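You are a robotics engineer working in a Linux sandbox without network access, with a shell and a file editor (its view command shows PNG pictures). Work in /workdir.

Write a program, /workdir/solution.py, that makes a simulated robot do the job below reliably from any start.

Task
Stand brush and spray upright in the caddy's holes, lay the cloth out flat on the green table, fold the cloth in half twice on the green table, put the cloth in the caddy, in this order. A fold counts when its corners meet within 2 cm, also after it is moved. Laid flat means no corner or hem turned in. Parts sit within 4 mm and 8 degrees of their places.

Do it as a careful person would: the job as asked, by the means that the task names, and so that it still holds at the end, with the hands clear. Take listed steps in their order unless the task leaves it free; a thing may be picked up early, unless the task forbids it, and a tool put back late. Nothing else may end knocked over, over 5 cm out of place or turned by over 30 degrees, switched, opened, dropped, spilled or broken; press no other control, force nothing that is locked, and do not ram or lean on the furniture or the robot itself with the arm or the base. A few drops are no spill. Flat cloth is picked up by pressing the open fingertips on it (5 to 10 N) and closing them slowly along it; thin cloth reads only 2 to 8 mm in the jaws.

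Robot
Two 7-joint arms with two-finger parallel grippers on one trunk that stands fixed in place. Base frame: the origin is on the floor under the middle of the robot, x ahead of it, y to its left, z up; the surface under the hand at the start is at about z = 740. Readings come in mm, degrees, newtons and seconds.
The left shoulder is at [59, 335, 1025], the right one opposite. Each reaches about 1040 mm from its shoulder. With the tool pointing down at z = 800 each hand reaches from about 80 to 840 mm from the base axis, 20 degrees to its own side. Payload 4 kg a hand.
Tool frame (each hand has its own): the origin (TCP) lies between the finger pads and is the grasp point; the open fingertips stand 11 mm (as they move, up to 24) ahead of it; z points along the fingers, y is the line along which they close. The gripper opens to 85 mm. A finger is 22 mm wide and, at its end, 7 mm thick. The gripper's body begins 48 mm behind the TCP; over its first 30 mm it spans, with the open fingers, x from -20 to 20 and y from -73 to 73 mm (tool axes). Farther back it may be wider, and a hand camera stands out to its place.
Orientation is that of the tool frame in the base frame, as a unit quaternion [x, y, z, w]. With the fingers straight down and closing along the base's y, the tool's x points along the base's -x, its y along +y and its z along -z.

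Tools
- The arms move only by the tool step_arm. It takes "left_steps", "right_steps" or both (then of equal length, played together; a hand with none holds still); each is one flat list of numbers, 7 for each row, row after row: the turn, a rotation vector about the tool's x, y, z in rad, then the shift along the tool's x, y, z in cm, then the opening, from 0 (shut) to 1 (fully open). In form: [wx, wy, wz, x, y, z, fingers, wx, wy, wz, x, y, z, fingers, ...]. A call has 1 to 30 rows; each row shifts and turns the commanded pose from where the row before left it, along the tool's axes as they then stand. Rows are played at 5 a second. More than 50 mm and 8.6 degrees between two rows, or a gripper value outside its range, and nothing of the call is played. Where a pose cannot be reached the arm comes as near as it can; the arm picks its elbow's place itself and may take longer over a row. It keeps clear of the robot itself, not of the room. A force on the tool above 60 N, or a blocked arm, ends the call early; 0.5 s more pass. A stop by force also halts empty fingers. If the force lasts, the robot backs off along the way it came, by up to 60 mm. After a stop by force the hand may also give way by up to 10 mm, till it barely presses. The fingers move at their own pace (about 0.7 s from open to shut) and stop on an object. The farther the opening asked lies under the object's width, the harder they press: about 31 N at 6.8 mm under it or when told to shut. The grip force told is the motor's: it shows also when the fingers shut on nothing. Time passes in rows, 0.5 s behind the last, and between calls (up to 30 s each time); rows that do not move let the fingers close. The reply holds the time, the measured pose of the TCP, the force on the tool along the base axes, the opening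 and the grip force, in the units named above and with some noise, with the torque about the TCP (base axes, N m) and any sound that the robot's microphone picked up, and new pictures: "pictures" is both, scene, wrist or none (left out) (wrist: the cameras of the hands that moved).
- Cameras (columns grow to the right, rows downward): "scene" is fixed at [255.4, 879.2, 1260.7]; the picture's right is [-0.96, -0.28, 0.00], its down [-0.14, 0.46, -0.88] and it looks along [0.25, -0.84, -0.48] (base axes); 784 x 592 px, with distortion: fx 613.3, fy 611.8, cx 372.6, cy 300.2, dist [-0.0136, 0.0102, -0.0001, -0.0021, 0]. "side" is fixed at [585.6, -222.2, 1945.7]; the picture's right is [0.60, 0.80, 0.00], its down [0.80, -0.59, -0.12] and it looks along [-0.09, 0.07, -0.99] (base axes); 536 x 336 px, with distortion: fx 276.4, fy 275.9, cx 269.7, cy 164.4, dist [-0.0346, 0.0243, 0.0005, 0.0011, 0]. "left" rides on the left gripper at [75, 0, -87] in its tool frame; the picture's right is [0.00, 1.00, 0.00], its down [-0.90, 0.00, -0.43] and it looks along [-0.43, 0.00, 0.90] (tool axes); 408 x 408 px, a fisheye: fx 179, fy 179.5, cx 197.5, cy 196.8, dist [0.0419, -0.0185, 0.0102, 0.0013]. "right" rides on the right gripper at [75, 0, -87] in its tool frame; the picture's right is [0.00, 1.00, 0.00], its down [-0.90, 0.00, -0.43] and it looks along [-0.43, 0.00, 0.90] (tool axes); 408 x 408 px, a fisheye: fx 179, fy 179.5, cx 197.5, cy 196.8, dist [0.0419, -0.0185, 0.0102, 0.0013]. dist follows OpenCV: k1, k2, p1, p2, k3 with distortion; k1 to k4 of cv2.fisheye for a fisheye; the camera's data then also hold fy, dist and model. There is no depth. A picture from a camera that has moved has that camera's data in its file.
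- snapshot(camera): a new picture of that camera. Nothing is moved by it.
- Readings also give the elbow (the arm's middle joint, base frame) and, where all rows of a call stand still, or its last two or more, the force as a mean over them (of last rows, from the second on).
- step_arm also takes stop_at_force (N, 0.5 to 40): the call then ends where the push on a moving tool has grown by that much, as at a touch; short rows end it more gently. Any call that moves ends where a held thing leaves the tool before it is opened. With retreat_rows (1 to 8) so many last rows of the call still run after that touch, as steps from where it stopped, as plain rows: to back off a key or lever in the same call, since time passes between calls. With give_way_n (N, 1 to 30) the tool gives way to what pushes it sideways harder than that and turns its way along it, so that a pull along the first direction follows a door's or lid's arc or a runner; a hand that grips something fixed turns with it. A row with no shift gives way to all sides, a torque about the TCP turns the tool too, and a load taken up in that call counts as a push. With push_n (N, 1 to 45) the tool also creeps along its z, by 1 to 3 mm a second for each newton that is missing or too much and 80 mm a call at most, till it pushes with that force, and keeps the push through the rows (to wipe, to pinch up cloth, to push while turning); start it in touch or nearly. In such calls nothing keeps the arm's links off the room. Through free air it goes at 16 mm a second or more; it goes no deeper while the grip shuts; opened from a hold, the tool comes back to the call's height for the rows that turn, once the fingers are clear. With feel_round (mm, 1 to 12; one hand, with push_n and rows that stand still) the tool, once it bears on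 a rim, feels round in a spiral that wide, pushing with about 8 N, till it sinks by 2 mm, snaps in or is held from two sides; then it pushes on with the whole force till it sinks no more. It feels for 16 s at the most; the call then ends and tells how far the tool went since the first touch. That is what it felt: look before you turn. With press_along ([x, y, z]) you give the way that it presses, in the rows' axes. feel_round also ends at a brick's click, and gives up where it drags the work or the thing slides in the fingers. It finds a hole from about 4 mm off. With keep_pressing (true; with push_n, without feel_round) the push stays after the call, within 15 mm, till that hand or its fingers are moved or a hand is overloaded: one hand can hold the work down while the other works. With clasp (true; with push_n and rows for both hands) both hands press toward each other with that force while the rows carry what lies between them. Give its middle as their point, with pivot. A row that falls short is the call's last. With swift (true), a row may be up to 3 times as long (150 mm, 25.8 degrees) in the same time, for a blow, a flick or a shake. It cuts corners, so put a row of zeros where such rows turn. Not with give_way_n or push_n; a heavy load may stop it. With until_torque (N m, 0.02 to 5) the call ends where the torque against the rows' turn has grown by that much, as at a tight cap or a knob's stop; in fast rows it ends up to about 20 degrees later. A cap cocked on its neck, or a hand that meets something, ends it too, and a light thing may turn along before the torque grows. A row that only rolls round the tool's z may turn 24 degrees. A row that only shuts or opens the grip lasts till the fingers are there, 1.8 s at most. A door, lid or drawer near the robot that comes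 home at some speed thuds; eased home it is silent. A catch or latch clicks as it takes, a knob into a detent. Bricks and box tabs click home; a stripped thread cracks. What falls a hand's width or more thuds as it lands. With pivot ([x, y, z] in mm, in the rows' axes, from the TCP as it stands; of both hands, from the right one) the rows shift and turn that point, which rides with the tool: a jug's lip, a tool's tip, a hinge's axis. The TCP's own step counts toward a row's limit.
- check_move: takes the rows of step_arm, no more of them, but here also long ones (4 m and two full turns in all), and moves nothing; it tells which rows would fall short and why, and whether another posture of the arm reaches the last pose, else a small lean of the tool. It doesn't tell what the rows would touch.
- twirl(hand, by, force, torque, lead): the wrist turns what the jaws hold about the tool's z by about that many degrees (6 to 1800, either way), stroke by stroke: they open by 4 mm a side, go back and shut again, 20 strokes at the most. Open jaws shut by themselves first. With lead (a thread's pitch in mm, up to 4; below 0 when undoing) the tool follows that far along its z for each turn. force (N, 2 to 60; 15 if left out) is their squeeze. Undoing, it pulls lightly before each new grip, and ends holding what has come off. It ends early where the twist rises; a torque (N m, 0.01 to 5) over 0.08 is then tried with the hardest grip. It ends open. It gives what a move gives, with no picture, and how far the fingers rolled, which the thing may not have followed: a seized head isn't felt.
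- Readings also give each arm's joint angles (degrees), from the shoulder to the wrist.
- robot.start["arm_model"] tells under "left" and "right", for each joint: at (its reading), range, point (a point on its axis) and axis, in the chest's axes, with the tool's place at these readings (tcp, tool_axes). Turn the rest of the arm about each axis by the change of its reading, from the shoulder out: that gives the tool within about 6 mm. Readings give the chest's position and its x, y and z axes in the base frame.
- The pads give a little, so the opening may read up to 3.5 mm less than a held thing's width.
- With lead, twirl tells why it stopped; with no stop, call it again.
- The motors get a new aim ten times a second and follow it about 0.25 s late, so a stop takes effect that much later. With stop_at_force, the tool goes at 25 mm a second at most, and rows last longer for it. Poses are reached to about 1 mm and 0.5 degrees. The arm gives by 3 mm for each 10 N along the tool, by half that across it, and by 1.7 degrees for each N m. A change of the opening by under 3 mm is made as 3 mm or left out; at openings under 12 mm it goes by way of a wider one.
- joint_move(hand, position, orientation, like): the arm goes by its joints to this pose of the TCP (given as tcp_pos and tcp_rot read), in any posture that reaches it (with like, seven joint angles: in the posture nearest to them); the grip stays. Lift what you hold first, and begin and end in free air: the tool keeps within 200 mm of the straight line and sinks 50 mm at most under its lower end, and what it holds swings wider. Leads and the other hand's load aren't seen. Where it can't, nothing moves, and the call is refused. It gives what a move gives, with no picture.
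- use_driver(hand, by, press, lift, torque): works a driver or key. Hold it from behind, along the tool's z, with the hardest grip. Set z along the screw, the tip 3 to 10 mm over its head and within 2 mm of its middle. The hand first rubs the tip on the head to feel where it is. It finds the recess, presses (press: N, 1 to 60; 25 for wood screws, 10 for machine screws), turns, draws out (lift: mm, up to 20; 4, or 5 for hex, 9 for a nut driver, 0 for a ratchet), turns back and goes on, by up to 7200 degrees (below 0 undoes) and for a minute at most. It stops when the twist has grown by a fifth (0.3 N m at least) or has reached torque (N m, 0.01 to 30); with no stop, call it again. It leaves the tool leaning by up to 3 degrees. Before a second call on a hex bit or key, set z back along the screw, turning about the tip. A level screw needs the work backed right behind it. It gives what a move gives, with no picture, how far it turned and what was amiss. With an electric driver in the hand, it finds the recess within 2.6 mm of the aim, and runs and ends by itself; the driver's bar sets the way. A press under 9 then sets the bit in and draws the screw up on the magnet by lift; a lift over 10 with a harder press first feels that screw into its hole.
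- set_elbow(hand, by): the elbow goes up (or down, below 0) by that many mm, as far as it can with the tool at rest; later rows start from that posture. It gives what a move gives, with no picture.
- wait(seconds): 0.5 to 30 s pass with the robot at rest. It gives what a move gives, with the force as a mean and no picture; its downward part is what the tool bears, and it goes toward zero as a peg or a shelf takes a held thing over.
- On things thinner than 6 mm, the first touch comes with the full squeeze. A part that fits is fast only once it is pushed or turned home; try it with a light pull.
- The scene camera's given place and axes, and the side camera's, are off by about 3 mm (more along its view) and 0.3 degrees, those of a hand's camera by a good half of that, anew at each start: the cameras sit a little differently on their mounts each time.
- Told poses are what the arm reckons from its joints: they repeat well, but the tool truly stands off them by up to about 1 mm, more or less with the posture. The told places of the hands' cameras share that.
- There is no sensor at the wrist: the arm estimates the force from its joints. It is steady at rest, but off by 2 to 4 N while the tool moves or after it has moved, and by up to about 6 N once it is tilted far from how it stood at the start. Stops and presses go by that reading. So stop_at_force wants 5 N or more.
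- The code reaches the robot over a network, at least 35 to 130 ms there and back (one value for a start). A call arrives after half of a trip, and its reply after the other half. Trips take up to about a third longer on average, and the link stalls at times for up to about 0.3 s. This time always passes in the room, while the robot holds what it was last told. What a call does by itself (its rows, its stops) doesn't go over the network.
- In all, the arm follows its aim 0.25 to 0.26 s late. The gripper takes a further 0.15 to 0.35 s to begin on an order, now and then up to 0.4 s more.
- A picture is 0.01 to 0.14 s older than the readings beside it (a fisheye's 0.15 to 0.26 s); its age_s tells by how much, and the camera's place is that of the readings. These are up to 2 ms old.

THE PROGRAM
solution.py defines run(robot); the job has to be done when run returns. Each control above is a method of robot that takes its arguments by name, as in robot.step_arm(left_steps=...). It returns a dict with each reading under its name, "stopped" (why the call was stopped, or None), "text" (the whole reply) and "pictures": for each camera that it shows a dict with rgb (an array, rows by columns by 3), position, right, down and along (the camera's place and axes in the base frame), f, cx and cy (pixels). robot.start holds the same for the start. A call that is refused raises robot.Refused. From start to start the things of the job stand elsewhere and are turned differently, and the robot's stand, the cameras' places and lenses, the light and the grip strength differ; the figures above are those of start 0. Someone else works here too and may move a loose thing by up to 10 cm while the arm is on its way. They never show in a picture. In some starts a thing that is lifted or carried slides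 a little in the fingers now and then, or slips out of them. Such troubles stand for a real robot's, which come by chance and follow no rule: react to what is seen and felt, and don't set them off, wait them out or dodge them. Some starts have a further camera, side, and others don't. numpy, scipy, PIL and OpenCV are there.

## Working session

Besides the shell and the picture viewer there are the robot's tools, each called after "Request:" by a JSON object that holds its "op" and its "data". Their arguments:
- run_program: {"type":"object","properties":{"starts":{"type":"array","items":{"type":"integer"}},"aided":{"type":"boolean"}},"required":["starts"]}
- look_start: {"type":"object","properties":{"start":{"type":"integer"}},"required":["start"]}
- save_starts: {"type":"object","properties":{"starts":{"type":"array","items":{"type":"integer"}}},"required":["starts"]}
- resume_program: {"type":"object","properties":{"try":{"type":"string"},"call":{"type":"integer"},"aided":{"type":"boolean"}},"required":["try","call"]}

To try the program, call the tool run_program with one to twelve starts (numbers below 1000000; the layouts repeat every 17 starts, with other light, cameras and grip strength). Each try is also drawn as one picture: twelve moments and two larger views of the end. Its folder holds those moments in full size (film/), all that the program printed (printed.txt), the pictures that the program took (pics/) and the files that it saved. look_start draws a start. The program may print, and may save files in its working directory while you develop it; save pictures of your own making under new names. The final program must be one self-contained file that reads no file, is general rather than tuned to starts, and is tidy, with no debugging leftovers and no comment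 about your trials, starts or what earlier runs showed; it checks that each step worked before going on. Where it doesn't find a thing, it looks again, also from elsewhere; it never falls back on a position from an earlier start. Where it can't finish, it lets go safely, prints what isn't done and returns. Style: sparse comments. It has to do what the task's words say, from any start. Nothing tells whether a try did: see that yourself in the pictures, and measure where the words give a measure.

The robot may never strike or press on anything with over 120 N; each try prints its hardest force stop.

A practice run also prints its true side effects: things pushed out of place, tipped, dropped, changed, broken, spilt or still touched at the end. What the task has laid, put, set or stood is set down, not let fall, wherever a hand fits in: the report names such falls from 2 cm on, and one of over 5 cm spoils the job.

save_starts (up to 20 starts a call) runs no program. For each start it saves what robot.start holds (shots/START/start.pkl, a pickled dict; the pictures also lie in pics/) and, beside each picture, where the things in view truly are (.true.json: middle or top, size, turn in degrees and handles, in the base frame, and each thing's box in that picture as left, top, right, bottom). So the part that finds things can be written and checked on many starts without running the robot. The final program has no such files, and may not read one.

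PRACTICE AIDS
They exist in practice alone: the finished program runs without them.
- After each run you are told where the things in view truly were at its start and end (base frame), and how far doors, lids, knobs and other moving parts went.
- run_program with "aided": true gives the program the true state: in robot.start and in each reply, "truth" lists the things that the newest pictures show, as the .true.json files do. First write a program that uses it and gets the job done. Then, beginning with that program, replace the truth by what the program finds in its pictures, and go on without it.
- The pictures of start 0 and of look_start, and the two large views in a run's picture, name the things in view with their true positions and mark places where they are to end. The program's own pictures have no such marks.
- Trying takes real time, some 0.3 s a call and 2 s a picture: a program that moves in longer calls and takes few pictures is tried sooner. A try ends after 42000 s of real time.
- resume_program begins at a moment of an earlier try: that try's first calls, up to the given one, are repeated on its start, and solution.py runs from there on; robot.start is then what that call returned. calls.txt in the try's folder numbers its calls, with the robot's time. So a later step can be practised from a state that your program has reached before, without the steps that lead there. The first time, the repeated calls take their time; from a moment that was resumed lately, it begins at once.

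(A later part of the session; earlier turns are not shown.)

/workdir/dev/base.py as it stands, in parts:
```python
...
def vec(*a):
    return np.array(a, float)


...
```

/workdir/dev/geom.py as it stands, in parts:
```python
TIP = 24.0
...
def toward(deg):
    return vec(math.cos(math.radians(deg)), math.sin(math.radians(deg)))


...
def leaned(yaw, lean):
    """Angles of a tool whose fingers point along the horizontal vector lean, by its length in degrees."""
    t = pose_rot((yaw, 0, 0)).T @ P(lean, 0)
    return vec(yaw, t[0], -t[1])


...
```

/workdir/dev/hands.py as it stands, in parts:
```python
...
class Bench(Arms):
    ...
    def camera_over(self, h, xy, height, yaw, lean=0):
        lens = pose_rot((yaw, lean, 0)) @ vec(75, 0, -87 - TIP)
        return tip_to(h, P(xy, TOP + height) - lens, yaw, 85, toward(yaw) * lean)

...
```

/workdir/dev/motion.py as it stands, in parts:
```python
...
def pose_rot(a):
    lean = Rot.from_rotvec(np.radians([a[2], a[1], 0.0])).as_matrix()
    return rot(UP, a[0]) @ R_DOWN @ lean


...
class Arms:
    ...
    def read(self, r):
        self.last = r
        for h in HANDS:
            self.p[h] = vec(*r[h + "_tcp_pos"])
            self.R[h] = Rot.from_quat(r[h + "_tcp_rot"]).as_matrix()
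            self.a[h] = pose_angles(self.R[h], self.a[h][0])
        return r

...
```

```bash
cd /workdir; python3 - <<'E'
p='dev/hands.py'
s=open(p).read()
s=s.replace("""        lens = pose_rot((yaw, lean, 0)) @ vec(75, 0, -87 - TIP)
""","""        lens = pose_rot(leaned(yaw, toward(yaw) * lean)) @ vec(75, 0, -87 - TIP)
""")
open(p,'w').write(s)
E
./mk.sh base.py motion.py geom.py shape.py see.py hang.py dbg.py hands.py items.py cloth.py job.py
cat dev/shape.py; for a in "0 s 0" "15 s 0" "5 a 0" "11 r 1"; do python3 dev/mock7.py $a; grep -E "line|raised" /tmp/mk_start0/log.txt; done
```

```text
ok
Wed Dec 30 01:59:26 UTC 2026


def plan_grid(box, z, res):
    X, Y = np.meshgrid(np.arange(box[0], box[1], res), np.arange(box[2], box[3], res), indexing="ij")
    return np.stack([X, Y, np.full(X.shape, z)], -1)


def plan_view(cam, box, z, res=1.0):
    uv = cam.project(plan_grid(box, z, res)).astype(np.float32)
    return cv2.remap(cam.rgb, uv[..., 0], uv[..., 1], cv2.INTER_LINEAR)


def blueness(f):
    s = f.sum(-1) + 30
    return np.minimum((f[..., 2] - f[..., 1]) / s, (f[..., 2] - f[..., 0]) / s - 0.04)


def disc(r):
    return cv2.getStructuringElement(cv2.MORPH_ELLIPSE, (2 * r + 1, 2 * r + 1))


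def fit_line(q):
    m = q.mean(0)
    d = np.linalg.eigh(np.cov((q - m).T))[1][:, 1]
    return m, d * (1 if d @ (q[-1] - q[0]) >= 0 else -1)


def cross_lines(a, b):
    return a[0] + a[1] * np.linalg.solve(np.array([a[1], -b[1]]).T, b[0] - a[0])[0]


class Corner:
    def __init__(self, c, seen, i):
        n = len(c)
        self.i, self.sides, self.runs, lines = i, [], [], []
        for sg in (1, -1):
            q = c[(i + sg * np.arange(5, min(310, n // 2))) % n]
            k = 12
            while k + 4 <= len(q):
                m, d = fit_line(q[:k + 4])
                if np.abs((q[:k + 4] - m) @ perp(d)).max() > 1.3 + k / 60:
                    break
                k += 4
            lines.append(fit_line(q[:min(k, 45)]))
            self.sides.append(lines[-1][1])
            self.runs.append(k + 5)
        self.angle = math.degrees(math.acos(np.clip(self.sides[0] @ self.sides[1], -1, 1)))
        self.tip, self.blunt = c[i], 8.0
        if 25 < self.angle < 150:
            x = cross_lines(*lines)
            self.blunt = float(np.linalg.norm(c[(i + np.arange(-8, 9)) % n] - x, axis=1).min())
            if self.blunt < 7:
                self.tip = x
        self.inward = unit(perp(self.sides[0]) - perp(self.sides[1]) + self.sides[0] + self.sides[1])
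        self.seen = bool(seen[(i + np.arange(-25, 26)) % n].all())
        self.worth = (math.exp(-((self.angle - 89) / 16) ** 2) * min(1, min(self.runs) / 55) ** 1.5
                      * (0.7 + 0.3 * min(1, max(self.runs) / 80)) / (1 + (self.blunt / 5.5) ** 4) * self.seen)


class Shape:
    """The cloth's outline on the table's plane, with its corners."""

    def __init__(self, cam, box, z):
        self.origin = vec(box[0], box[2])
        self.image = cv2.GaussianBlur(plan_view(cam, box, z), (0, 0), 1.0)
        blue = (blueness(self.image) > 0.048) & (self.image[..., 2] > 52)
        mask = cv2.morphologyEx(blue.astype(np.uint8), cv2.MORPH_CLOSE, disc(1))
        found = cv2.findContours(mask, cv2.RETR_EXTERNAL, cv2.CHAIN_APPROX_NONE)[0]
        best = max(found, key=cv2.contourArea, default=None)
        self.area = 0.0 if best is None else cv2.contourArea(best)
        self.corners, self.whole = [], False
        if self.area < 600:
            self.area = 0.0
            return
        self.mask = cv2.drawContours(np.zeros_like(mask), [best], -1, 1, -1)
        c = best[:, 0, ::-1].astype(float)
        if np.sum(c[:, 0] * np.roll(c[:, 1], -1) - c[:, 1] * np.roll(c[:, 0], -1)) < 0:
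            c = c[::-1]
        c = sum(np.roll(c, k, 0) for k in (-1, 0, 1)) / 3
        c = np.r_[c, c[:1]]
        s = np.r_[0, np.cumsum(np.linalg.norm(np.diff(c, axis=0), axis=1))]
        c = np.stack([np.interp(np.arange(0, s[-1]), s, c[:, k]) for k in (0, 1)], -1)
        light = self.image.sum(-1)
        hidden = (light < 0.3 * np.median(light[light > 90])) & (cv2.dilate(self.mask, disc(2)) == 0)
        hidden = cv2.morphologyEx(hidden.astype(np.uint8), cv2.MORPH_OPEN, disc(4))
        hidden[[0, -1]] = hidden[:, [0, -1]] = 1
        hidden = cv2.dilate(hidden, disc(9))
        seen = hidden[tuple(np.round(c).astype(int).T)] == 0
        self.whole = bool(seen.all())
        self.c = c = c + self.origin
        self.centre = np.argwhere(self.mask).mean(0) + self.origin
        a, b = np.roll(c, -12, 0) - c, np.roll(c, 12, 0) - c
        inner = np.degrees(np.arctan2(a[:, 0] * b[:, 1] - a[:, 1] * b[:, 0], (a * b).sum(1))) % 360
        least = np.min([np.roll(inner, k) for k in range(-9, 10)], 0)
        self.corners = [Corner(c, seen, i) for i in np.flatnonzero((inner == least) & (inner < 145))]

    def covers(self, pts):
        k = np.round(np.asarray(pts) - self.origin).astype(int).reshape(-1, 2)
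        inside = ((k >= 0) & (k < self.mask.shape)).all(1)
        return np.where(inside, self.mask[tuple(np.clip(k, 0, np.array(self.mask.shape) - 1).T)], 0)

    def footing(self, xy, yaw, width):
        """The smaller share of a fingertip that would stand on cloth."""
        d = toward(yaw)
        along = np.arange(-10, 11, 2.0)[:, None] * d
        return min(self.covers(xy + along + perp(d) * s * (width / 2 + 3.5)).mean() for s in (1, -1))

    def rim(self, xy, inward):
        """Where a line through a point near the outline enters the cloth."""
        line = xy + np.arange(-20, 25, 0.5)[:, None] * inward
        return line[np.argmax(self.covers(line))]

    def beyond(self, earlier, around):
        """The area near a place that lies outside an earlier outline."""
        if not self.area:
            return math.inf
        outside = np.argwhere(self.mask > cv2.dilate(earlier.mask, disc(11))) + self.origin
        return int((np.linalg.norm(outside - around, axis=1) < 190).sum())

    def box(self):
        """The corners of the smallest box round it, counterclockwise."""
        box = cv2.boxPoints(cv2.minAreaRect(self.c.astype(np.float32))).astype(float)
        return box[np.argsort([heading(p - box.mean(0)) for p in box])]

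    def side(self, facing):
        """The two corners, counterclockwise, of the box's side that faces a way."""
        box = self.box()
        k = np.argmax([perp(unit(box[k - 1] - box[k])) @ toward(facing) for k in range(4)])
        return box[k - 1], box[k]

    def middle_lines(self):
        corners = self.quad()[0]
        middles = (corners + np.roll(corners, 1, 0)) / 2
        return [(middles[k], middles[k - 2]) for k in range(4)]

    def diagonals(self):
        """The ways out to the box's corners."""
        box = self.box()
        return [unit(unit(box[k] - box[k - 1]) + unit(box[k] - box[k - 3])) for k in range(4)]

    def quad(self):
        """The four outermost corners, counterclockwise, and how far the outline strays from their sides."""
        pts = []
        for out in self.diagonals():
            p = self.c[np.argmax(self.c @ out)]
            near = self.c[np.linalg.norm(self.c - p, axis=1) < 22]
            boxed = sum(d * (near @ d).max() for d in (unit(out + perp(out)), unit(out - perp(out))))
            pts.append(next((q.tip for q in self.corners if norm(q.tip - p) < 8 and q.angle < 108 and q.blunt < 7), boxed))
        pts = np.array(pts)
        poly = pts.astype(np.float32)
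        stray = max(abs(cv2.pointPolygonTest(poly, (float(x), float(y)), True)) for x, y in self.c[::3])
        return pts, stray

    def blunt_corners(self):
        """For each corner: the middle of its outermost part, the way out, and the length missing from a square tip."""
        found = []
        for out in self.diagonals():
            depth = self.c @ out
            across = self.c[depth > depth.max() - 12] @ perp(out)
            found.append((out * depth.max() + perp(out) * (across.max() + across.min()) / 2, out, np.ptp(across) / 2 - 14))
        return found

    def chords(self):
        """From rim to rim along the hems and through the middle: the end, the way out, the start. Each comes both ways."""
        corners, found = self.quad()[0], []
        for k in (0, 1):
            a, b, c, d = np.roll(corners, k, 0)
            for t in (0.06, 0.5, 0.94):
                p, q = a + (d - a) * t, b + (c - b) * t
                line = p + np.arange(-40, norm(q - p) + 40)[:, None] * unit(q - p)
                line = line[self.covers(line) > 0]
                if len(line) > 1:
                    found += [(line[-1], unit(q - p), line[0]), (line[0], unit(p - q), line[-1])]
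        return found
table [535.0, -40.0, 740.0] t 228.4
first hang tentA wipe relay1 wipe slant halve JOINT MOVE left [-61.  29. -91. 100.  30.  81.  85.] quarter overhang stow overhang JOINT MOVE left [ 20.   5.  23. 103.  -2.  73. -57.] end4 
   raised? -133:-0.7/-741.0 136:-0.3/-741.0
   line 2
table [535.0, 10.0, 740.0] t 223.8
first hang tentA wipe relay1 wipe JOINT MOVE left [-57.  12. -59. 100.  11.  74. -65.] slant halve quarter overhang stow overhang JOINT MOVE left [ 45.  57. 124. 103. -48. 110.  16.] end4 
   raised? -133:-0.7/-741.0 136:-0.3/-741.0
   line 1
table [535.0, -140.0, 740.0] t 226.8
first hang tentA wipe relay-1 wipe slant halve       #68 t=130.6  MOCK row 12 arms gap 23 MOCK row 16 arms gap 14
      #69 t=134.6  MOCK row 0 arms gap 16 MOCK row 1 arms gap 20
quarter overhang stow overhang end4 
   raised? -42:-0.7/-741.0 47:0.8/-741.0
   line -177
table [635.0, -90.0, 740.0] t 232.6
first hang tentB wipe relay-1 wipe       #56 t=110.4  MOCK row 10 arms gap 24
slant halve       #72 t=144.2  MOCK row 8 arms gap 24 MOCK row 16 arms gap 13
quarter overhang stow overhang end4 
   raised? -43:-1.0/-741.0 46:-1.2/-741.0
   line -177
```

```bash
cd /workdir/dev; cat mock.py items.py
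```

```text
"""Kinematic stand-in for the robot, to catch coding errors and unreachable poses before a real try."""
import pickle, sys, os, math, numpy as np, cv2
from scipy.spatial.transform import Rotation as Rot
HANDS = ("left", "right")


class Arm:
    def __init__(s, m):
        s.m = {k: np.array(v, float) for k, v in m.items()}
        s.q = s.m["at"].copy()

    def fk(s, q):
        R, t, pts, axs = np.eye(3), np.array([0, 0, 1024.7]), [], []
        for i in range(7):
            p, a = s.m["point"][i], s.m["axis"][i]
            pts.append(R @ p + t); axs.append(R @ a)
            Ri = Rot.from_rotvec(a / np.linalg.norm(a) * math.radians(q[i] - s.m["at"][i])).as_matrix()
            t = t + R @ (p - Ri @ p); R = R @ Ri
        return R @ s.m["tcp"] + t, R @ s.m["tool_axes"].T, np.array(pts), np.array(axs)

    def go(s, p, R):
        for it in range(40):
            P, Q, pts, axs = s.fk(s.q)
            e = np.r_[p - P, 300 * Rot.from_matrix(R @ Q.T).as_rotvec()]
            if np.abs(e).max() < 0.3: break
            J = np.r_[np.cross(axs, P - pts).T, 300 * axs.T]
            lo, hi = s.m["range"].T
            free = np.where(np.minimum(s.q - lo, hi - s.q) < 8, 0.1, 1.0)
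            Jw = J * free
            dq = free * (Jw.T @ np.linalg.solve(Jw @ Jw.T + 30 * np.eye(6), e))
            s.q = np.clip(s.q + np.degrees(dq) / max(1, np.abs(np.degrees(dq)).max() / 6), lo, hi)
        s.pts = np.array([pts[1], pts[3], pts[5], P - 60 * Q[:, 2]])
        return np.linalg.norm(e[:3]), np.degrees(np.linalg.norm(e[3:]) / 300)


def gap(a, b):
    t = np.linspace(0, 1, 15)[:, None]
    A = np.concatenate([a[i] + (a[i + 1] - a[i]) * t for i in range(3)]); B = np.concatenate([b[i] + (b[i + 1] - b[i]) * t for i in range(3)])
    return np.linalg.norm(A[:, None] - B, axis=2).min() - 92


class Mock:
    class Refused(Exception): pass

    def __init__(s, k, Cam, script):
        s.start = pickle.load(open(f"/workdir/shots/{k}/start.pkl", "rb"))
        s.Cam, s.script, s.t, s.n = Cam, script, 0, 0
        s.arm = {h: Arm(s.start["arm_model"][h]) for h in HANDS}
        s.p = {h: np.array(s.start[h + "_tcp_pos"], float) for h in HANDS}
        s.R = {h: Rot.from_quat(s.start[h + "_tcp_rot"]).as_matrix() for h in HANDS}
        s.w = {h: 85.0 for h in HANDS}
        for h in HANDS: s.arm[h].go(s.p[h], s.R[h])
        s.truth = None

    def reply(s, text=""):
        r = {"time": round(s.t, 1), "stopped": None, "text": text, "pictures": {}, "truth": s.truth}
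        for h in HANDS:
            r.update({h + "_tcp_pos": s.p[h].round(1).tolist(), h + "_tcp_rot": Rot.from_matrix(s.R[h]).as_quat().tolist(), h + "_force": [0, 0, 0], h + "_torque": [0, 0, 0],
                      h + "_width": round(max(s.w[h], s.script.held(s, h)), 1), h + "_grasp_force": 20, h + "_joint angles": s.arm[h].q.tolist()})
        return r

    def step_arm(s, left_steps=None, right_steps=None, **o):
        rows = {h: np.reshape(x, (-1, 7)) for h, x in zip(HANDS, (left_steps, right_steps)) if x is not None}
        n = {len(x) for x in rows.values()}
        assert len(n) == 1 and 1 <= max(n) <= 30
        text = []
        for i in range(max(n)):
            for h, x in rows.items():
                k = 3 if o.get("swift") else 1
                assert np.linalg.norm(x[i, 3:6]) <= 5 * k and np.linalg.norm(x[i, :3]) <= math.radians(8.6 * k) and 0 <= x[i, 6] <= 1, (h, i, x[i])
                s.p[h] = s.p[h] + s.R[h] @ x[i, 3:6] * 10
                s.R[h] = s.R[h] @ Rot.from_rotvec(x[i, :3]).as_matrix()
                s.w[h] = x[i, 6] * 85
                e = s.arm[h].go(s.p[h], s.R[h])
                if e[0] > 2 or e[1] > 1: text.append(f"MOCK {h} row {i} short {e[0]:.0f} mm {e[1]:.0f} deg")
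            g = gap(s.arm["left"].pts, s.arm["right"].pts)
            if g < 25: text.append(f"MOCK row {i} arms gap {g:.0f}")
        s.t += max(n) * 0.2 + 0.6
        return s.reply("\n".join(text[:1] + text[1:][-1:]))

    def wait(s, seconds):
        s.t += seconds
        return s.reply()

    def snapshot(s, camera):
        pic = dict(s.start["pictures"][camera])
        if camera in HANDS:
            R = s.R[camera]
            pic.update(position=s.p[camera] + R @ [75, 0, -87], right=R @ [0, 1, 0], down=R @ [-0.9, 0, -0.43], along=R @ [-0.43, 0, 0.9])
            cam = s.Cam(pic)
            im = np.full((408, 408, 3), (150, 185, 155), np.uint8)
            for poly, colour in s.script.polys(s, cam):
                poly = np.array(poly, float)
                pts = np.concatenate([a + (b - a) * np.linspace(0, 1, 30)[:, None] for a, b in zip(poly, np.roll(poly, -1, 0))])
                cv2.fillPoly(im, [np.round(cam.project(pts) * 16).astype(np.int32)], colour, cv2.LINE_AA, 4)
            pic["rgb"] = im
        r = s.reply(); r["pictures"] = {camera: pic}
        return r


# ---------------------------------------------------------------- brush and spray

CARRY = 48.0


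def gap_to_line(p, a, b):
    return norm(a + (b - a) * np.clip((p - a) @ (b - a) / (norm(b - a) ** 2 + 1e-9), 0, 1) - p)


class ItemWork(Bench):
    def locate(self, item):
        for turn in range(4):
            x = item.find(self.sights, self.on_table) if self.sights else None
            if x is not None:
                return x
            self.look_around(turn)
        raise Trouble(f"the {item.name} is not to be seen")

    def neighbours(self, item):
        return [x[:2] for k, x in self.places.items() if k is not item]

    def setting_yaw(self, h, item):
        yaw = self.caddy.yaw + 90 * self.side[item]
        return pick_yaw(h, self.caddy.hole(self.side[item]), yaw, 360)

    def stance(self, h, item, xy):
        """Yaw and lean for taking an upright thing from above, clear of its neighbour."""
        def worth(a):
            d = toward(a[0])
            room = min([max(abs((n - xy) @ d) - 20 - a[1], abs((n - xy) @ perp(d)) - 65) for n in self.neighbours(item)] + [45])
            return room - a[1] - abs(a[0] - self.setting_yaw(h, item)) / 20
        ways = [vec(yaw, lean, 0) for yaw in range(0, 360, 10) for lean in range(0, 41, 8) if yaw_margin(h, xy, yaw) > 25
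                and all(in_reach(h, P(xy, TOP + z), (yaw, lean, 0)) for z in (50, 145))]
        if not ways:
            raise Trouble(f"the {item.name} is out of reach")
        return max(ways, key=worth)

    def close_look(self, h, item, x, pose):
        """Hover over a thing till it is seen where it was expected; pose gives the hand's angles for a place."""
        for _ in range(4):
            a = pose(x)
            self.move(*self.rise([h], 170), {h: to(P(x, TOP + 170), a, 85)}, REST)
            self.sights = [Sight(self.look(h))]
            seen = item.find(self.sights, self.on_table)
            log("   hover", item.name, x, "->", seen, "true", true_item(self.robot, item))  #D
            if seen is None or len(seen) != len(x):
                return None
            x, moved = seen, norm(seen[:2] - x[:2])
            if moved < 15:
                return x

    def take(self, h, item, xy):
        """Grip an upright thing; gives where its foot is in the tool's frame, as the camera sees it."""
        xy = self.close_look(h, item, xy, lambda xy: self.stance(h, item, xy))
        if xy is None:
            return None
        a, wide = self.a[h].round(), 2 * item.radius + 28
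        self.move({h: to(P(xy, TOP + 150), a, wide)})
        stopped = self.move({h: to(P(xy, TOP + item.grip), a)}, stop_at_force=9)["stopped"]
        sight = Sight(self.look(h), gripping=True)
        seen = item.foot_seen(sight.cam, P(xy, TOP))[:2]
        log("   at grip", xy, "->", seen, share_seen([sight], item.solids(P(seen, TOP))), "true", true_item(self.robot, item))  #D
        if not stopped and norm(seen - xy) < 7 and share_seen([sight], item.solids(P(seen, TOP))) > 0.5:
            self.move({h: to(w=2 * item.radius + 4)}, {h: to(w=2 * item.radius - 9), "rows": 2})
            if self.grips(h, item):
                sight = Sight(self.look(h), gripping=True)
                seen = item.foot_seen(sight.cam, P(self.p[h], TOP))
                log("   gripped", self.p[h], "->", seen, "true", true_item(self.robot, item))  #D
                self.seating = item.slip_seen(sight, seen, self.R[h][:, 1])[0]
                return self.R[h].T @ (seen - self.p[h])
        self.move({h: to(w=wide)}, {"rows": 2}, *self.rise([h], 170))

    def grips(self, h, item):
        return self.w[h] < 2 * item.radius and -5 < self.width(h) - 2 * item.radius < 10

    def carry(self, h, item, xy, a):
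        """Take the held thing to a place, low over the table and round its neighbour."""
        here, z = self.p[h][:2], TOP + CARRY + item.grip
        routes = [[xy]] + [[n + toward(k) * 100, xy] for n in self.neighbours(item) for k in range(0, 360, 20)]

        def cost(route):
            legs = list(zip([here] + route, route))
            room = min([gap_to_line(n, *leg) for n in self.neighbours(item) for leg in legs] + [66])
            return sum(norm(q - p) for p, q in legs) - 20 * room + 500 * (not self.on_table(route[0], 20))
        route = min(routes, key=cost)
        turns = [self.a[h] + (a - self.a[h]) * (k + 1) / len(route) for k in range(len(route))]
        self.move({h: to(P(here, z))}, *[{h: to(P(p, z), turn)} for p, turn in zip(route, turns)], REST, speed=150)
        return self.grips(h, item)

    def has_slipped(self, h, item, foot, sight):
        seating, share = item.slip_seen(sight, self.p[h] + self.R[h] @ foot, self.R[h][:, 1])
        log("   slip", seating - self.seating, share, true_item(self.robot, item))  #D
        return share < 0.45 or (np.abs(seating - self.seating) > (11, 9)).any()

    def sight_hole(self, h, item, foot):
        """Carry the thing beside its hole and find the hole from straight above."""
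        lean, side = round(self.a[h][1]), self.side[item]
        for _ in range(4):
            hole, yaw = self.caddy.hole(side), self.setting_yaw(h, item)
            if not self.carry(h, item, hole + toward(yaw) * 56, vec(yaw, lean, 0)):
                return None
            sight = Sight(self.look(h), gripping=True)
            if self.has_slipped(h, item, foot, sight):
                return None
            if not self.find_caddy([sight]):
                self.find_caddy([Sight(self.look(name)) for name in (other(h), "scene")])
            elif norm(self.caddy.hole(side) - hole) < 12:
                xy, _, clearness = find_hole(sight.cam, self.caddy.hole(side), item.bore + np.arange(-0.75, 0.8, 0.25))
                log("   hole", hole, "->", xy, float(_), clearness, "true", vec(*T(self.robot, "caddy")["centre"][:2]) + vec(107.5, 40 * self.side[item]), true_item(self.robot, item))  #D
                if clearness > 0.2:
                    return xy
        return None

    def seat(self, h, item, hole, foot):
        """Lower the thing into the hole; where it lands on the rim, lift it and try beside."""
        floor, d = TOP + Caddy.FLOOR, toward(self.a[h][0])

        def shift(xy, z):
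            return {h: to(P(xy, z) - self.R[h] @ foot)}

        def now():
            return self.p[h] + self.R[h] @ foot
        self.move(shift(hole, TOP + CARRY), REST, speed=120)
        beside = sorted(((1.5 * i, 1.7 * (j + i % 2 / 2)) for i in range(-3, 4) for j in range(-2, 2)),
                        key=lambda p: math.hypot(p[0], 1.3 * p[1]))
        aim = hole
        for ahead, left in beside[1:16]:
            self.move(shift(aim, floor - 3), stop_at_force=6)
            log("   seat height", now()[2] - floor, "at", now()[:2] - hole)  #D
            if now()[2] < floor + 22 or not self.grips(h, item):
                break
            self.move(shift(hole + d * ahead + perp(d) * left, now()[2] + 4))
            aim = now()
        return now()[2] < floor + 22 and self.grips(h, item)

    def set_down(self, h, item, foot, a):
        """Stand the held thing on a free part of the table and let it go."""
        def shift(z):
            return {h: to(P(spot, TOP + z) - pose_rot(a) @ foot, a)}
        spots = [vec(x, self.mid + y) for x in (640, 690) for y in (-60, -130, 10)]
        spot = max(spots, key=lambda p: min([norm(p - n) for n in self.neighbours(item)] + [150]))
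        self.move(*self.rise([h], 240), {other(h): to(vec(300, OUT[other(h)] * 420, TOP + 360))})
        self.move(shift(160), shift(55), speed=150)
        if self.grips(h, item):
            self.move(shift(-8), stop_at_force=6)
        clear = self.p[h] - self.R[h][:, 2] * 60
        self.move({h: to(w=85)}, {"rows": 3}, {h: to(clear)}, {h: to(P(clear, TOP + 230))}, speed=150)

    def stand_up(self, h, item, x):
        """Take a lying thing across its middle, turn it upright and stand it on the table."""
        def pose(x):
            return vec(pick_yaw(h, x[:2], x[2] + 180, 360), -20, 0)
        x = self.close_look(h, item, x, pose)
        if x is None:
            return
        a, (foot, axis) = pose(x), item.pose(x)
        tip = P(foot + axis * 62, TOP + 7)
        self.move({h: to(tip + UP * 30 - TIP * pose_rot(a)[:, 2], a, 2 * item.radius + 26)})
        self.move({h: to(tip - TIP * pose_rot(a)[:, 2], a)}, stop_at_force=9)
        self.move({h: to(w=2 * item.radius - 9)}, {"rows": 3})
        if self.grips(h, item):
            self.set_down(h, item, self.R[h].T @ (foot - self.p[h]), vec(205, 70, 0))

    def in_hole(self, item, h="right"):
        """Whether the thing's colour shows over its hole, to this hand's camera or from elsewhere."""
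        self.sights = [Sight(self.look(h))]
        for turn in range(3):
            if turn:
                self.look_around(turn - 1)
            if self.find_caddy(self.sights, again=True):
                solids = item.solids(P(self.caddy.hole(self.side[item]), TOP + Caddy.FLOOR), sunk=Caddy.BLOCK - Caddy.FLOOR)
                share = share_seen(self.sights, [(pts, colour if colour == item.mark[0] else None) for pts, colour in solids])
                log("   in hole?", item.name, share, true_item(self.robot, item))  #D
                if share > 0:
                    return True
        return False

    def stand_in_hole(self, item, h="right"):
        for _ in range(6):
            x = self.places[item] = self.locate(item)
            note(self, item.name)  #D
            if len(x) == 3:
                self.stand_up(h, item, x)
            else:
                foot = self.take(h, item, x)
                hole = None if foot is None else self.sight_hole(h, item, foot)
                if hole is not None and self.seat(h, item, hole, foot):
                    self.move({h: to(w=2 * item.radius + 16)}, {"rows": 2}, *self.rise([h], 180), {h: to(w=85)}, REST, speed=150)
                    if self.in_hole(item, h):
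                        self.places[item] = hole
                        return
                elif self.grips(h, item):
                    self.set_down(h, item, foot, self.a[h].copy())
            self.sights = []
        raise Trouble(f"the {item.name} does not stand in its hole")
```

Request:
{"op": "run_program", "data": {"starts": [117,118,119,120,121,122,123,124,125,126,127,128], "aided": true}}

```text
start 117: the program ran to its end; ended at 370 s after 176 calls; force stops 0; side effects: none; picture: runs/050_start117/film.png
truly, at the start (base frame, mm): dusting brush middle [623.0, -337.0, 797.0], turned 111.0 degrees; screen spray middle [591.0, -193.0, 796.0], turned 148.0 degrees; cloth middle [383.0, 268.0, 760.0], its own corners [[466.0, 196.0, 741.0], [393.0, 218.0, 741.0], [302.0, 306.0, 741.0], [442.0, 239.0, 767.0]], 18% lying open; green table top [535.0, 10.0, 740.0], turned -90.0 degrees; caddy top [345.0, -280.0, 744.0], turned -90.0 degrees; caddy middle [370.0, -280.0, 757.0], turned -90.0 degrees
truly, at the end (base frame, mm): dusting brush middle [477.0, -240.0, 801.0], turned 111.0 degrees; screen spray middle [476.0, -320.0, 800.0], turned 147.0 degrees; cloth middle [345.0, -273.0, 749.0], its own corners [[277.0, -190.0, 749.0], [282.0, -190.0, 749.0], [273.0, -193.0, 755.0], [285.0, -202.0, 767.0]], 25% lying open; green table top [535.0, 10.0, 740.0], turned -90.0 degrees; caddy top [344.0, -280.0, 744.0], turned -90.0 degrees; caddy middle [369.0, -280.0, 757.0], turned -90.0 degrees

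start 118: the program ran to its end; ended at 284 s after 155 calls; force stops 0; side effects: none; picture: runs/050_start118/film.png
truly, at the start (base frame, mm): dusting brush middle [644.0, -338.0, 797.0], turned 18.0 degrees; screen spray middle [710.0, -269.0, 796.0], turned -138.0 degrees; cloth middle [408.0, 136.0, 763.0], its own corners [[513.0, 99.0, 741.0], [435.0, 92.0, 742.0], [324.0, 124.0, 745.0], [481.0, 103.0, 762.0]], 19% lying open; green table top [585.0, -90.0, 740.0], turned -90.0 degrees; caddy top [395.0, -380.0, 744.0], turned -90.0 degrees; caddy middle [420.0, -380.0, 757.0], turned -90.0 degrees
truly, at the end (base frame, mm): dusting brush middle [528.0, -340.0, 801.0], turned 18.0 degrees; screen spray middle [528.0, -419.0, 800.0], turned -137.0 degrees; cloth middle [399.0, -374.0, 749.0], its own corners [[325.0, -299.0, 752.0], [337.0, -293.0, 745.0], [324.0, -294.0, 745.0], [331.0, -297.0, 749.0]], 26% lying open; green table top [585.0, -90.0, 740.0], turned -90.0 degrees; caddy top [395.0, -380.0, 744.0], turned -90.0 degrees; caddy middle [420.0, -380.0, 757.0], turned -90.0 degrees

start 119: the program ran to its end; ended at 425 s after 201 calls; force stops 0; side effects: none; picture: runs/050_start119/film.png
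truly, at the start (base frame, mm): dusting brush middle [624.0, -362.0, 797.0], turned -32.0 degrees; screen spray middle [603.0, -174.0, 796.0], turned -44.0 degrees; cloth middle [433.0, 192.0, 757.0], its own corners [[493.0, 81.0, 741.0], [446.0, 158.0, 741.0], [357.0, 249.0, 741.0], [337.0, 211.0, 741.0]], 23% lying open; green table top [535.0, -40.0, 740.0], turned -90.0 degrees; caddy top [345.0, -330.0, 744.0], turned -90.0 degrees; caddy middle [370.0, -330.0, 757.0], turned -90.0 degrees
truly, at the end (base frame, mm): dusting brush middle [478.0, -290.0, 801.0], turned -32.0 degrees; screen spray middle [478.0, -369.0, 800.0], turned -43.0 degrees; cloth middle [345.0, -324.0, 748.0], its own corners [[272.0, -246.0, 759.0], [283.0, -248.0, 765.0], [272.0, -246.0, 748.0], [274.0, -245.0, 750.0]], 26% lying open; green table top [535.0, -40.0, 740.0], turned -90.0 degrees; caddy top [345.0, -330.0, 744.0], turned -90.0 degrees; caddy middle [370.0, -330.0, 757.0], turned -90.0 degrees

start 120: the program ran to its end; ended at 487 s after 222 calls; force stops 0; side effects: none; picture: runs/050_start120/film.png
truly, at the start (base frame, mm): dusting brush middle [650.0, -321.0, 797.0], turned 13.0 degrees; screen spray middle [537.0, -112.0, 796.0], turned 64.0 degrees; cloth middle [494.0, 245.0, 760.0], its own corners [[580.0, 186.0, 743.0], [504.0, 200.0, 741.0], [405.0, 323.0, 741.0], [544.0, 232.0, 783.0]], 16% lying open; green table top [585.0, 10.0, 740.0], turned -90.0 degrees; caddy top [395.0, -280.0, 744.0], turned -90.0 degrees; caddy middle [420.0, -280.0, 757.0], turned -90.0 degrees
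truly, at the end (base frame, mm): dusting brush middle [528.0, -240.0, 801.0], turned 13.0 degrees; screen spray middle [528.0, -320.0, 800.0], turned 63.0 degrees; cloth middle [400.0, -275.0, 749.0], its own corners [[328.0, -201.0, 752.0], [332.0, -195.0, 745.0], [324.0, -202.0, 760.0], [325.0, -203.0, 758.0]], 27% lying open; green table top [585.0, 10.0, 740.0], turned -90.0 degrees; caddy top [395.0, -280.0, 744.0], turned -90.0 degrees; caddy middle [420.0, -280.0, 757.0], turned -90.0 degrees

start 121: the program ran to its end; ended at 411 s after 195 calls; force stops 0; side effects: none; picture: runs/050_start121/film.png
truly, at the start (base frame, mm): dusting brush middle [691.0, -322.0, 797.0], turned 106.0 degrees; screen spray middle [584.0, -273.0, 796.0], turned -128.0 degrees; cloth middle [497.0, 200.0, 756.0], its own corners [[593.0, 173.0, 742.0], [503.0, 159.0, 741.0], [396.0, 245.0, 741.0], [568.0, 209.0, 741.0]], 18% lying open; green table top [535.0, -40.0, 740.0], turned -90.0 degrees; caddy top [345.0, -330.0, 744.0], turned -90.0 degrees; spam tile middle [500.0, -798.0, 811.0], turned -90.0 degrees; fake review tile middle [425.0, -829.0, 789.0], turned -90.0 degrees; complaint tile middle [500.0, -860.0, 811.0], turned -90.0 degrees; spam tile middle [425.0, -891.0, 789.0], turned -90.0 degrees; fake review tile middle [500.0, -922.0, 811.0], turned -90.0 degrees; complaint tile middle [425.0, -953.0, 789.0], turned -90.0 degrees; spam tile middle [500.0, -984.0, 811.0], turned -90.0 degrees; caddy middle [370.0, -330.0, 757.0], turned -90.0 degrees; leaflet middle [714.0, -885.0, 873.0], turned -90.0 degrees
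truly, at the end (base frame, mm): dusting brush middle [478.0, -289.0, 801.0], turned 116.0 degrees; screen spray middle [478.0, -370.0, 800.0], turned -88.0 degrees; cloth middle [347.0, -322.0, 749.0], its own corners [[275.0, -243.0, 745.0], [280.0, -246.0, 759.0], [276.0, -243.0, 748.0], [276.0, -243.0, 747.0]], 25% lying open; green table top [535.0, -40.0, 740.0], turned -90.0 degrees; caddy top [345.0, -330.0, 744.0], turned -90.0 degrees; caddy middle [370.0, -330.0, 757.0], turned -90.0 degrees

start 122: the program ran to its end; ended at 582 s after 272 calls; force stops 0; side effects: none; picture: runs/050_start122/film.png
truly, at the start (base frame, mm): dusting brush middle [554.0, -160.0, 797.0], turned 125.0 degrees; screen spray middle [684.0, -393.0, 796.0], turned 85.0 degrees; cloth middle [442.0, 191.0, 757.0], its own corners [[510.0, 79.0, 742.0], [457.0, 149.0, 741.0], [359.0, 208.0, 741.0], [352.0, 239.0, 741.0]], 23% lying open; green table top [585.0, -40.0, 740.0], turned -90.0 degrees; caddy top [395.0, -330.0, 744.0], turned -90.0 degrees; caddy middle [420.0, -330.0, 757.0], turned -90.0 degrees
truly, at the end (base frame, mm): dusting brush middle [527.0, -290.0, 801.0], turned 124.0 degrees; screen spray middle [528.0, -371.0, 800.0], turned 85.0 degrees; cloth middle [395.0, -321.0, 749.0], its own corners [[317.0, -246.0, 746.0], [327.0, -246.0, 745.0], [319.0, -250.0, 757.0], [319.0, -246.0, 754.0]], 25% lying open; green table top [585.0, -40.0, 740.0], turned -90.0 degrees; caddy top [395.0, -330.0, 744.0], turned -90.0 degrees; caddy middle [420.0, -330.0, 757.0], turned -90.0 degrees

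start 123: the program ran to its end; ended at 370 s after 181 calls; force stops 0; side effects: none; picture: runs/050_start123/film.png
truly, at the start (base frame, mm): dusting brush middle [684.0, -301.0, 797.0], turned -130.0 degrees; screen spray middle [658.0, -238.0, 796.0], turned 8.0 degrees; cloth middle [482.0, 249.0, 760.0], its own corners [[551.0, 153.0, 741.0], [495.0, 221.0, 741.0], [380.0, 277.0, 741.0], [525.0, 204.0, 772.0]], 19% lying open; green table top [585.0, -40.0, 740.0], turned -90.0 degrees; caddy top [395.0, -330.0, 744.0], turned -90.0 degrees; spam tile middle [550.0, -798.0, 811.0], turned -90.0 degrees; fake review tile middle [475.0, -829.0, 789.0], turned -90.0 degrees; complaint tile middle [550.0, -860.0, 811.0], turned -90.0 degrees; spam tile middle [475.0, -891.0, 789.0], turned -90.0 degrees; fake review tile middle [550.0, -922.0, 811.0], turned -90.0 degrees; complaint tile middle [475.0, -953.0, 789.0], turned -90.0 degrees; spam tile middle [550.0, -984.0, 811.0], turned -90.0 degrees; caddy middle [420.0, -330.0, 757.0], turned -90.0 degrees
truly, at the end (base frame, mm): dusting brush middle [529.0, -290.0, 801.0], turned -142.0 degrees; screen spray middle [527.0, -370.0, 800.0], turned 9.0 degrees; cloth middle [394.0, -323.0, 748.0], its own corners [[321.0, -240.0, 745.0], [328.0, -242.0, 747.0], [320.0, -245.0, 749.0], [332.0, -246.0, 755.0]], 26% lying open; green table top [585.0, -40.0, 740.0], turned -90.0 degrees; caddy top [396.0, -330.0, 744.0], turned -90.0 degrees; caddy middle [421.0, -330.0, 757.0], turned -90.0 degrees

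start 124: the program ran to its end; ended at 506 s after 237 calls; force stops 0; side effects: none; picture: runs/050_start124/film.png
truly, at the start (base frame, mm): dusting brush middle [592.0, -371.0, 797.0], turned -52.0 degrees; screen spray middle [670.0, -396.0, 796.0], turned -154.0 degrees; cloth middle [345.0, 129.0, 759.0], its own corners [[454.0, 98.0, 741.0], [362.0, 95.0, 741.0], [263.0, 104.0, 741.0], [406.0, 128.0, 770.0]], 21% lying open; green table top [535.0, -140.0, 740.0], turned -90.0 degrees; caddy top [345.0, -430.0, 744.0], turned -90.0 degrees; caddy middle [370.0, -430.0, 757.0], turned -90.0 degrees
truly, at the end (base frame, mm): dusting brush middle [477.0, -389.0, 801.0], turned -92.0 degrees; screen spray middle [477.0, -471.0, 800.0], turned -154.0 degrees; cloth middle [343.0, -429.0, 749.0], its own corners [[271.0, -344.0, 746.0], [279.0, -346.0, 747.0], [273.0, -350.0, 757.0], [285.0, -353.0, 762.0]], 26% lying open; green table top [535.0, -140.0, 740.0], turned -90.0 degrees; caddy top [345.0, -430.0, 744.0], turned -90.0 degrees; caddy middle [370.0, -430.0, 757.0], turned -90.0 degrees
truly, parts that move: door lever turns from 0 (shut) to 40 (open) degrees: -0 at the start, -0 to -0 on the way, -0 at the end

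start 125: the program ran to its end; ended at 458 s after 216 calls; force stops 0; side effects: none; picture: runs/050_start125/film.png
truly, at the start (base frame, mm): dusting brush middle [609.0, -377.0, 797.0], turned 64.0 degrees; screen spray middle [476.0, -474.0, 796.0], turned -97.0 degrees; cloth middle [410.0, 244.0, 764.0], its own corners [[510.0, 206.0, 741.0], [426.0, 222.0, 741.0], [315.0, 273.0, 744.0], [485.0, 215.0, 763.0]], 16% lying open; green table top [535.0, -40.0, 740.0], turned -90.0 degrees; caddy top [345.0, -330.0, 744.0], turned -90.0 degrees; caddy middle [370.0, -330.0, 757.0], turned -90.0 degrees
truly, at the end (base frame, mm): dusting brush middle [478.0, -291.0, 801.0], turned 64.0 degrees; screen spray middle [478.0, -370.0, 800.0], turned -98.0 degrees; cloth middle [346.0, -324.0, 749.0], its own corners [[266.0, -246.0, 747.0], [274.0, -245.0, 745.0], [272.0, -251.0, 760.0], [277.0, -249.0, 754.0]], 26% lying open; green table top [535.0, -40.0, 740.0], turned -90.0 degrees; caddy top [345.0, -330.0, 744.0], turned -90.0 degrees; caddy middle [370.0, -330.0, 757.0], turned -90.0 degrees

start 126: the program ran to its end; ended at 482 s after 239 calls; force stops 0; side effects: none; picture: runs/050_start126/film.png
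truly, at the start (base frame, mm): dusting brush middle [721.0, -318.0, 797.0], turned 94.0 degrees; screen spray middle [683.0, -422.0, 796.0], turned 70.0 degrees; cloth middle [488.0, 274.0, 758.0], its own corners [[577.0, 211.0, 741.0], [493.0, 225.0, 741.0], [390.0, 319.0, 741.0], [562.0, 260.0, 741.0]], 18% lying open; green table top [585.0, -40.0, 740.0], turned -90.0 degrees; caddy top [395.0, -330.0, 744.0], turned -90.0 degrees; fake review tile middle [475.0, -829.0, 789.0], turned -90.0 degrees; spam tile middle [550.0, -798.0, 811.0], turned -90.0 degrees; caddy middle [420.0, -330.0, 757.0], turned -90.0 degrees; spam tile middle [475.0, -891.0, 789.0], turned -90.0 degrees
truly, at the end (base frame, mm): dusting brush middle [527.0, -290.0, 801.0], turned 93.0 degrees; screen spray middle [528.0, -370.0, 800.0], turned 70.0 degrees; cloth middle [400.0, -327.0, 751.0], its own corners [[330.0, -248.0, 745.0], [341.0, -244.0, 746.0], [330.0, -249.0, 759.0], [339.0, -248.0, 756.0]], 24% lying open; green table top [585.0, -40.0, 740.0], turned -90.0 degrees; caddy top [395.0, -330.0, 744.0], turned -90.0 degrees; caddy middle [420.0, -330.0, 757.0], turned -90.0 degrees

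start 127: the program ran to its end; ended at 378 s after 185 calls; force stops 0; side effects: none; picture: runs/050_start127/film.png
truly, at the start (base frame, mm): dusting brush middle [641.0, -310.0, 797.0], turned 104.0 degrees; screen spray middle [573.0, -242.0, 796.0], turned 64.0 degrees; cloth middle [437.0, 295.0, 757.0], its own corners [[518.0, 209.0, 742.0], [454.0, 243.0, 741.0], [328.0, 385.0, 741.0], [485.0, 253.0, 759.0]], 22% lying open; green table top [535.0, -40.0, 740.0], turned -90.0 degrees; caddy top [345.0, -330.0, 744.0], turned -90.0 degrees; caddy middle [370.0, -330.0, 757.0], turned -90.0 degrees
truly, at the end (base frame, mm): dusting brush middle [479.0, -290.0, 801.0], turned 104.0 degrees; screen spray middle [478.0, -370.0, 800.0], turned 79.0 degrees; cloth middle [348.0, -327.0, 748.0], its own corners [[278.0, -258.0, 754.0], [274.0, -252.0, 752.0], [273.0, -246.0, 752.0], [275.0, -248.0, 747.0]], 27% lying open; green table top [535.0, -40.0, 740.0], turned -90.0 degrees; caddy top [345.0, -330.0, 744.0], turned -90.0 degrees; caddy middle [370.0, -330.0, 757.0], turned -90.0 degrees

start 128: the program ran to its end; ended at 578 s after 272 calls; force stops 0; side effects: none; picture: runs/050_start128/film.png
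truly, at the start (base frame, mm): dusting brush middle [641.0, -180.0, 797.0], turned 11.0 degrees; screen spray middle [553.0, -385.0, 796.0], turned 91.0 degrees; cloth middle [441.0, 186.0, 758.0], its own corners [[492.0, 69.0, 743.0], [455.0, 155.0, 741.0], [356.0, 226.0, 745.0], [345.0, 202.0, 741.0]], 22% lying open; green table top [535.0, -40.0, 740.0], turned -90.0 degrees; caddy top [345.0, -330.0, 744.0], turned -90.0 degrees; caddy middle [370.0, -330.0, 757.0], turned -90.0 degrees
truly, at the end (base frame, mm): dusting brush middle [478.0, -290.0, 801.0], turned 11.0 degrees; screen spray middle [478.0, -370.0, 800.0], turned 90.0 degrees; cloth middle [350.0, -321.0, 748.0], its own corners [[276.0, -244.0, 750.0], [279.0, -240.0, 746.0], [287.0, -241.0, 745.0], [278.0, -246.0, 755.0]], 26% lying open; green table top [535.0, -40.0, 740.0], turned -90.0 degrees; caddy top [345.0, -330.0, 744.0], turned -90.0 degrees; caddy middle [370.0, -330.0, 757.0], turned -90.0 degrees
```

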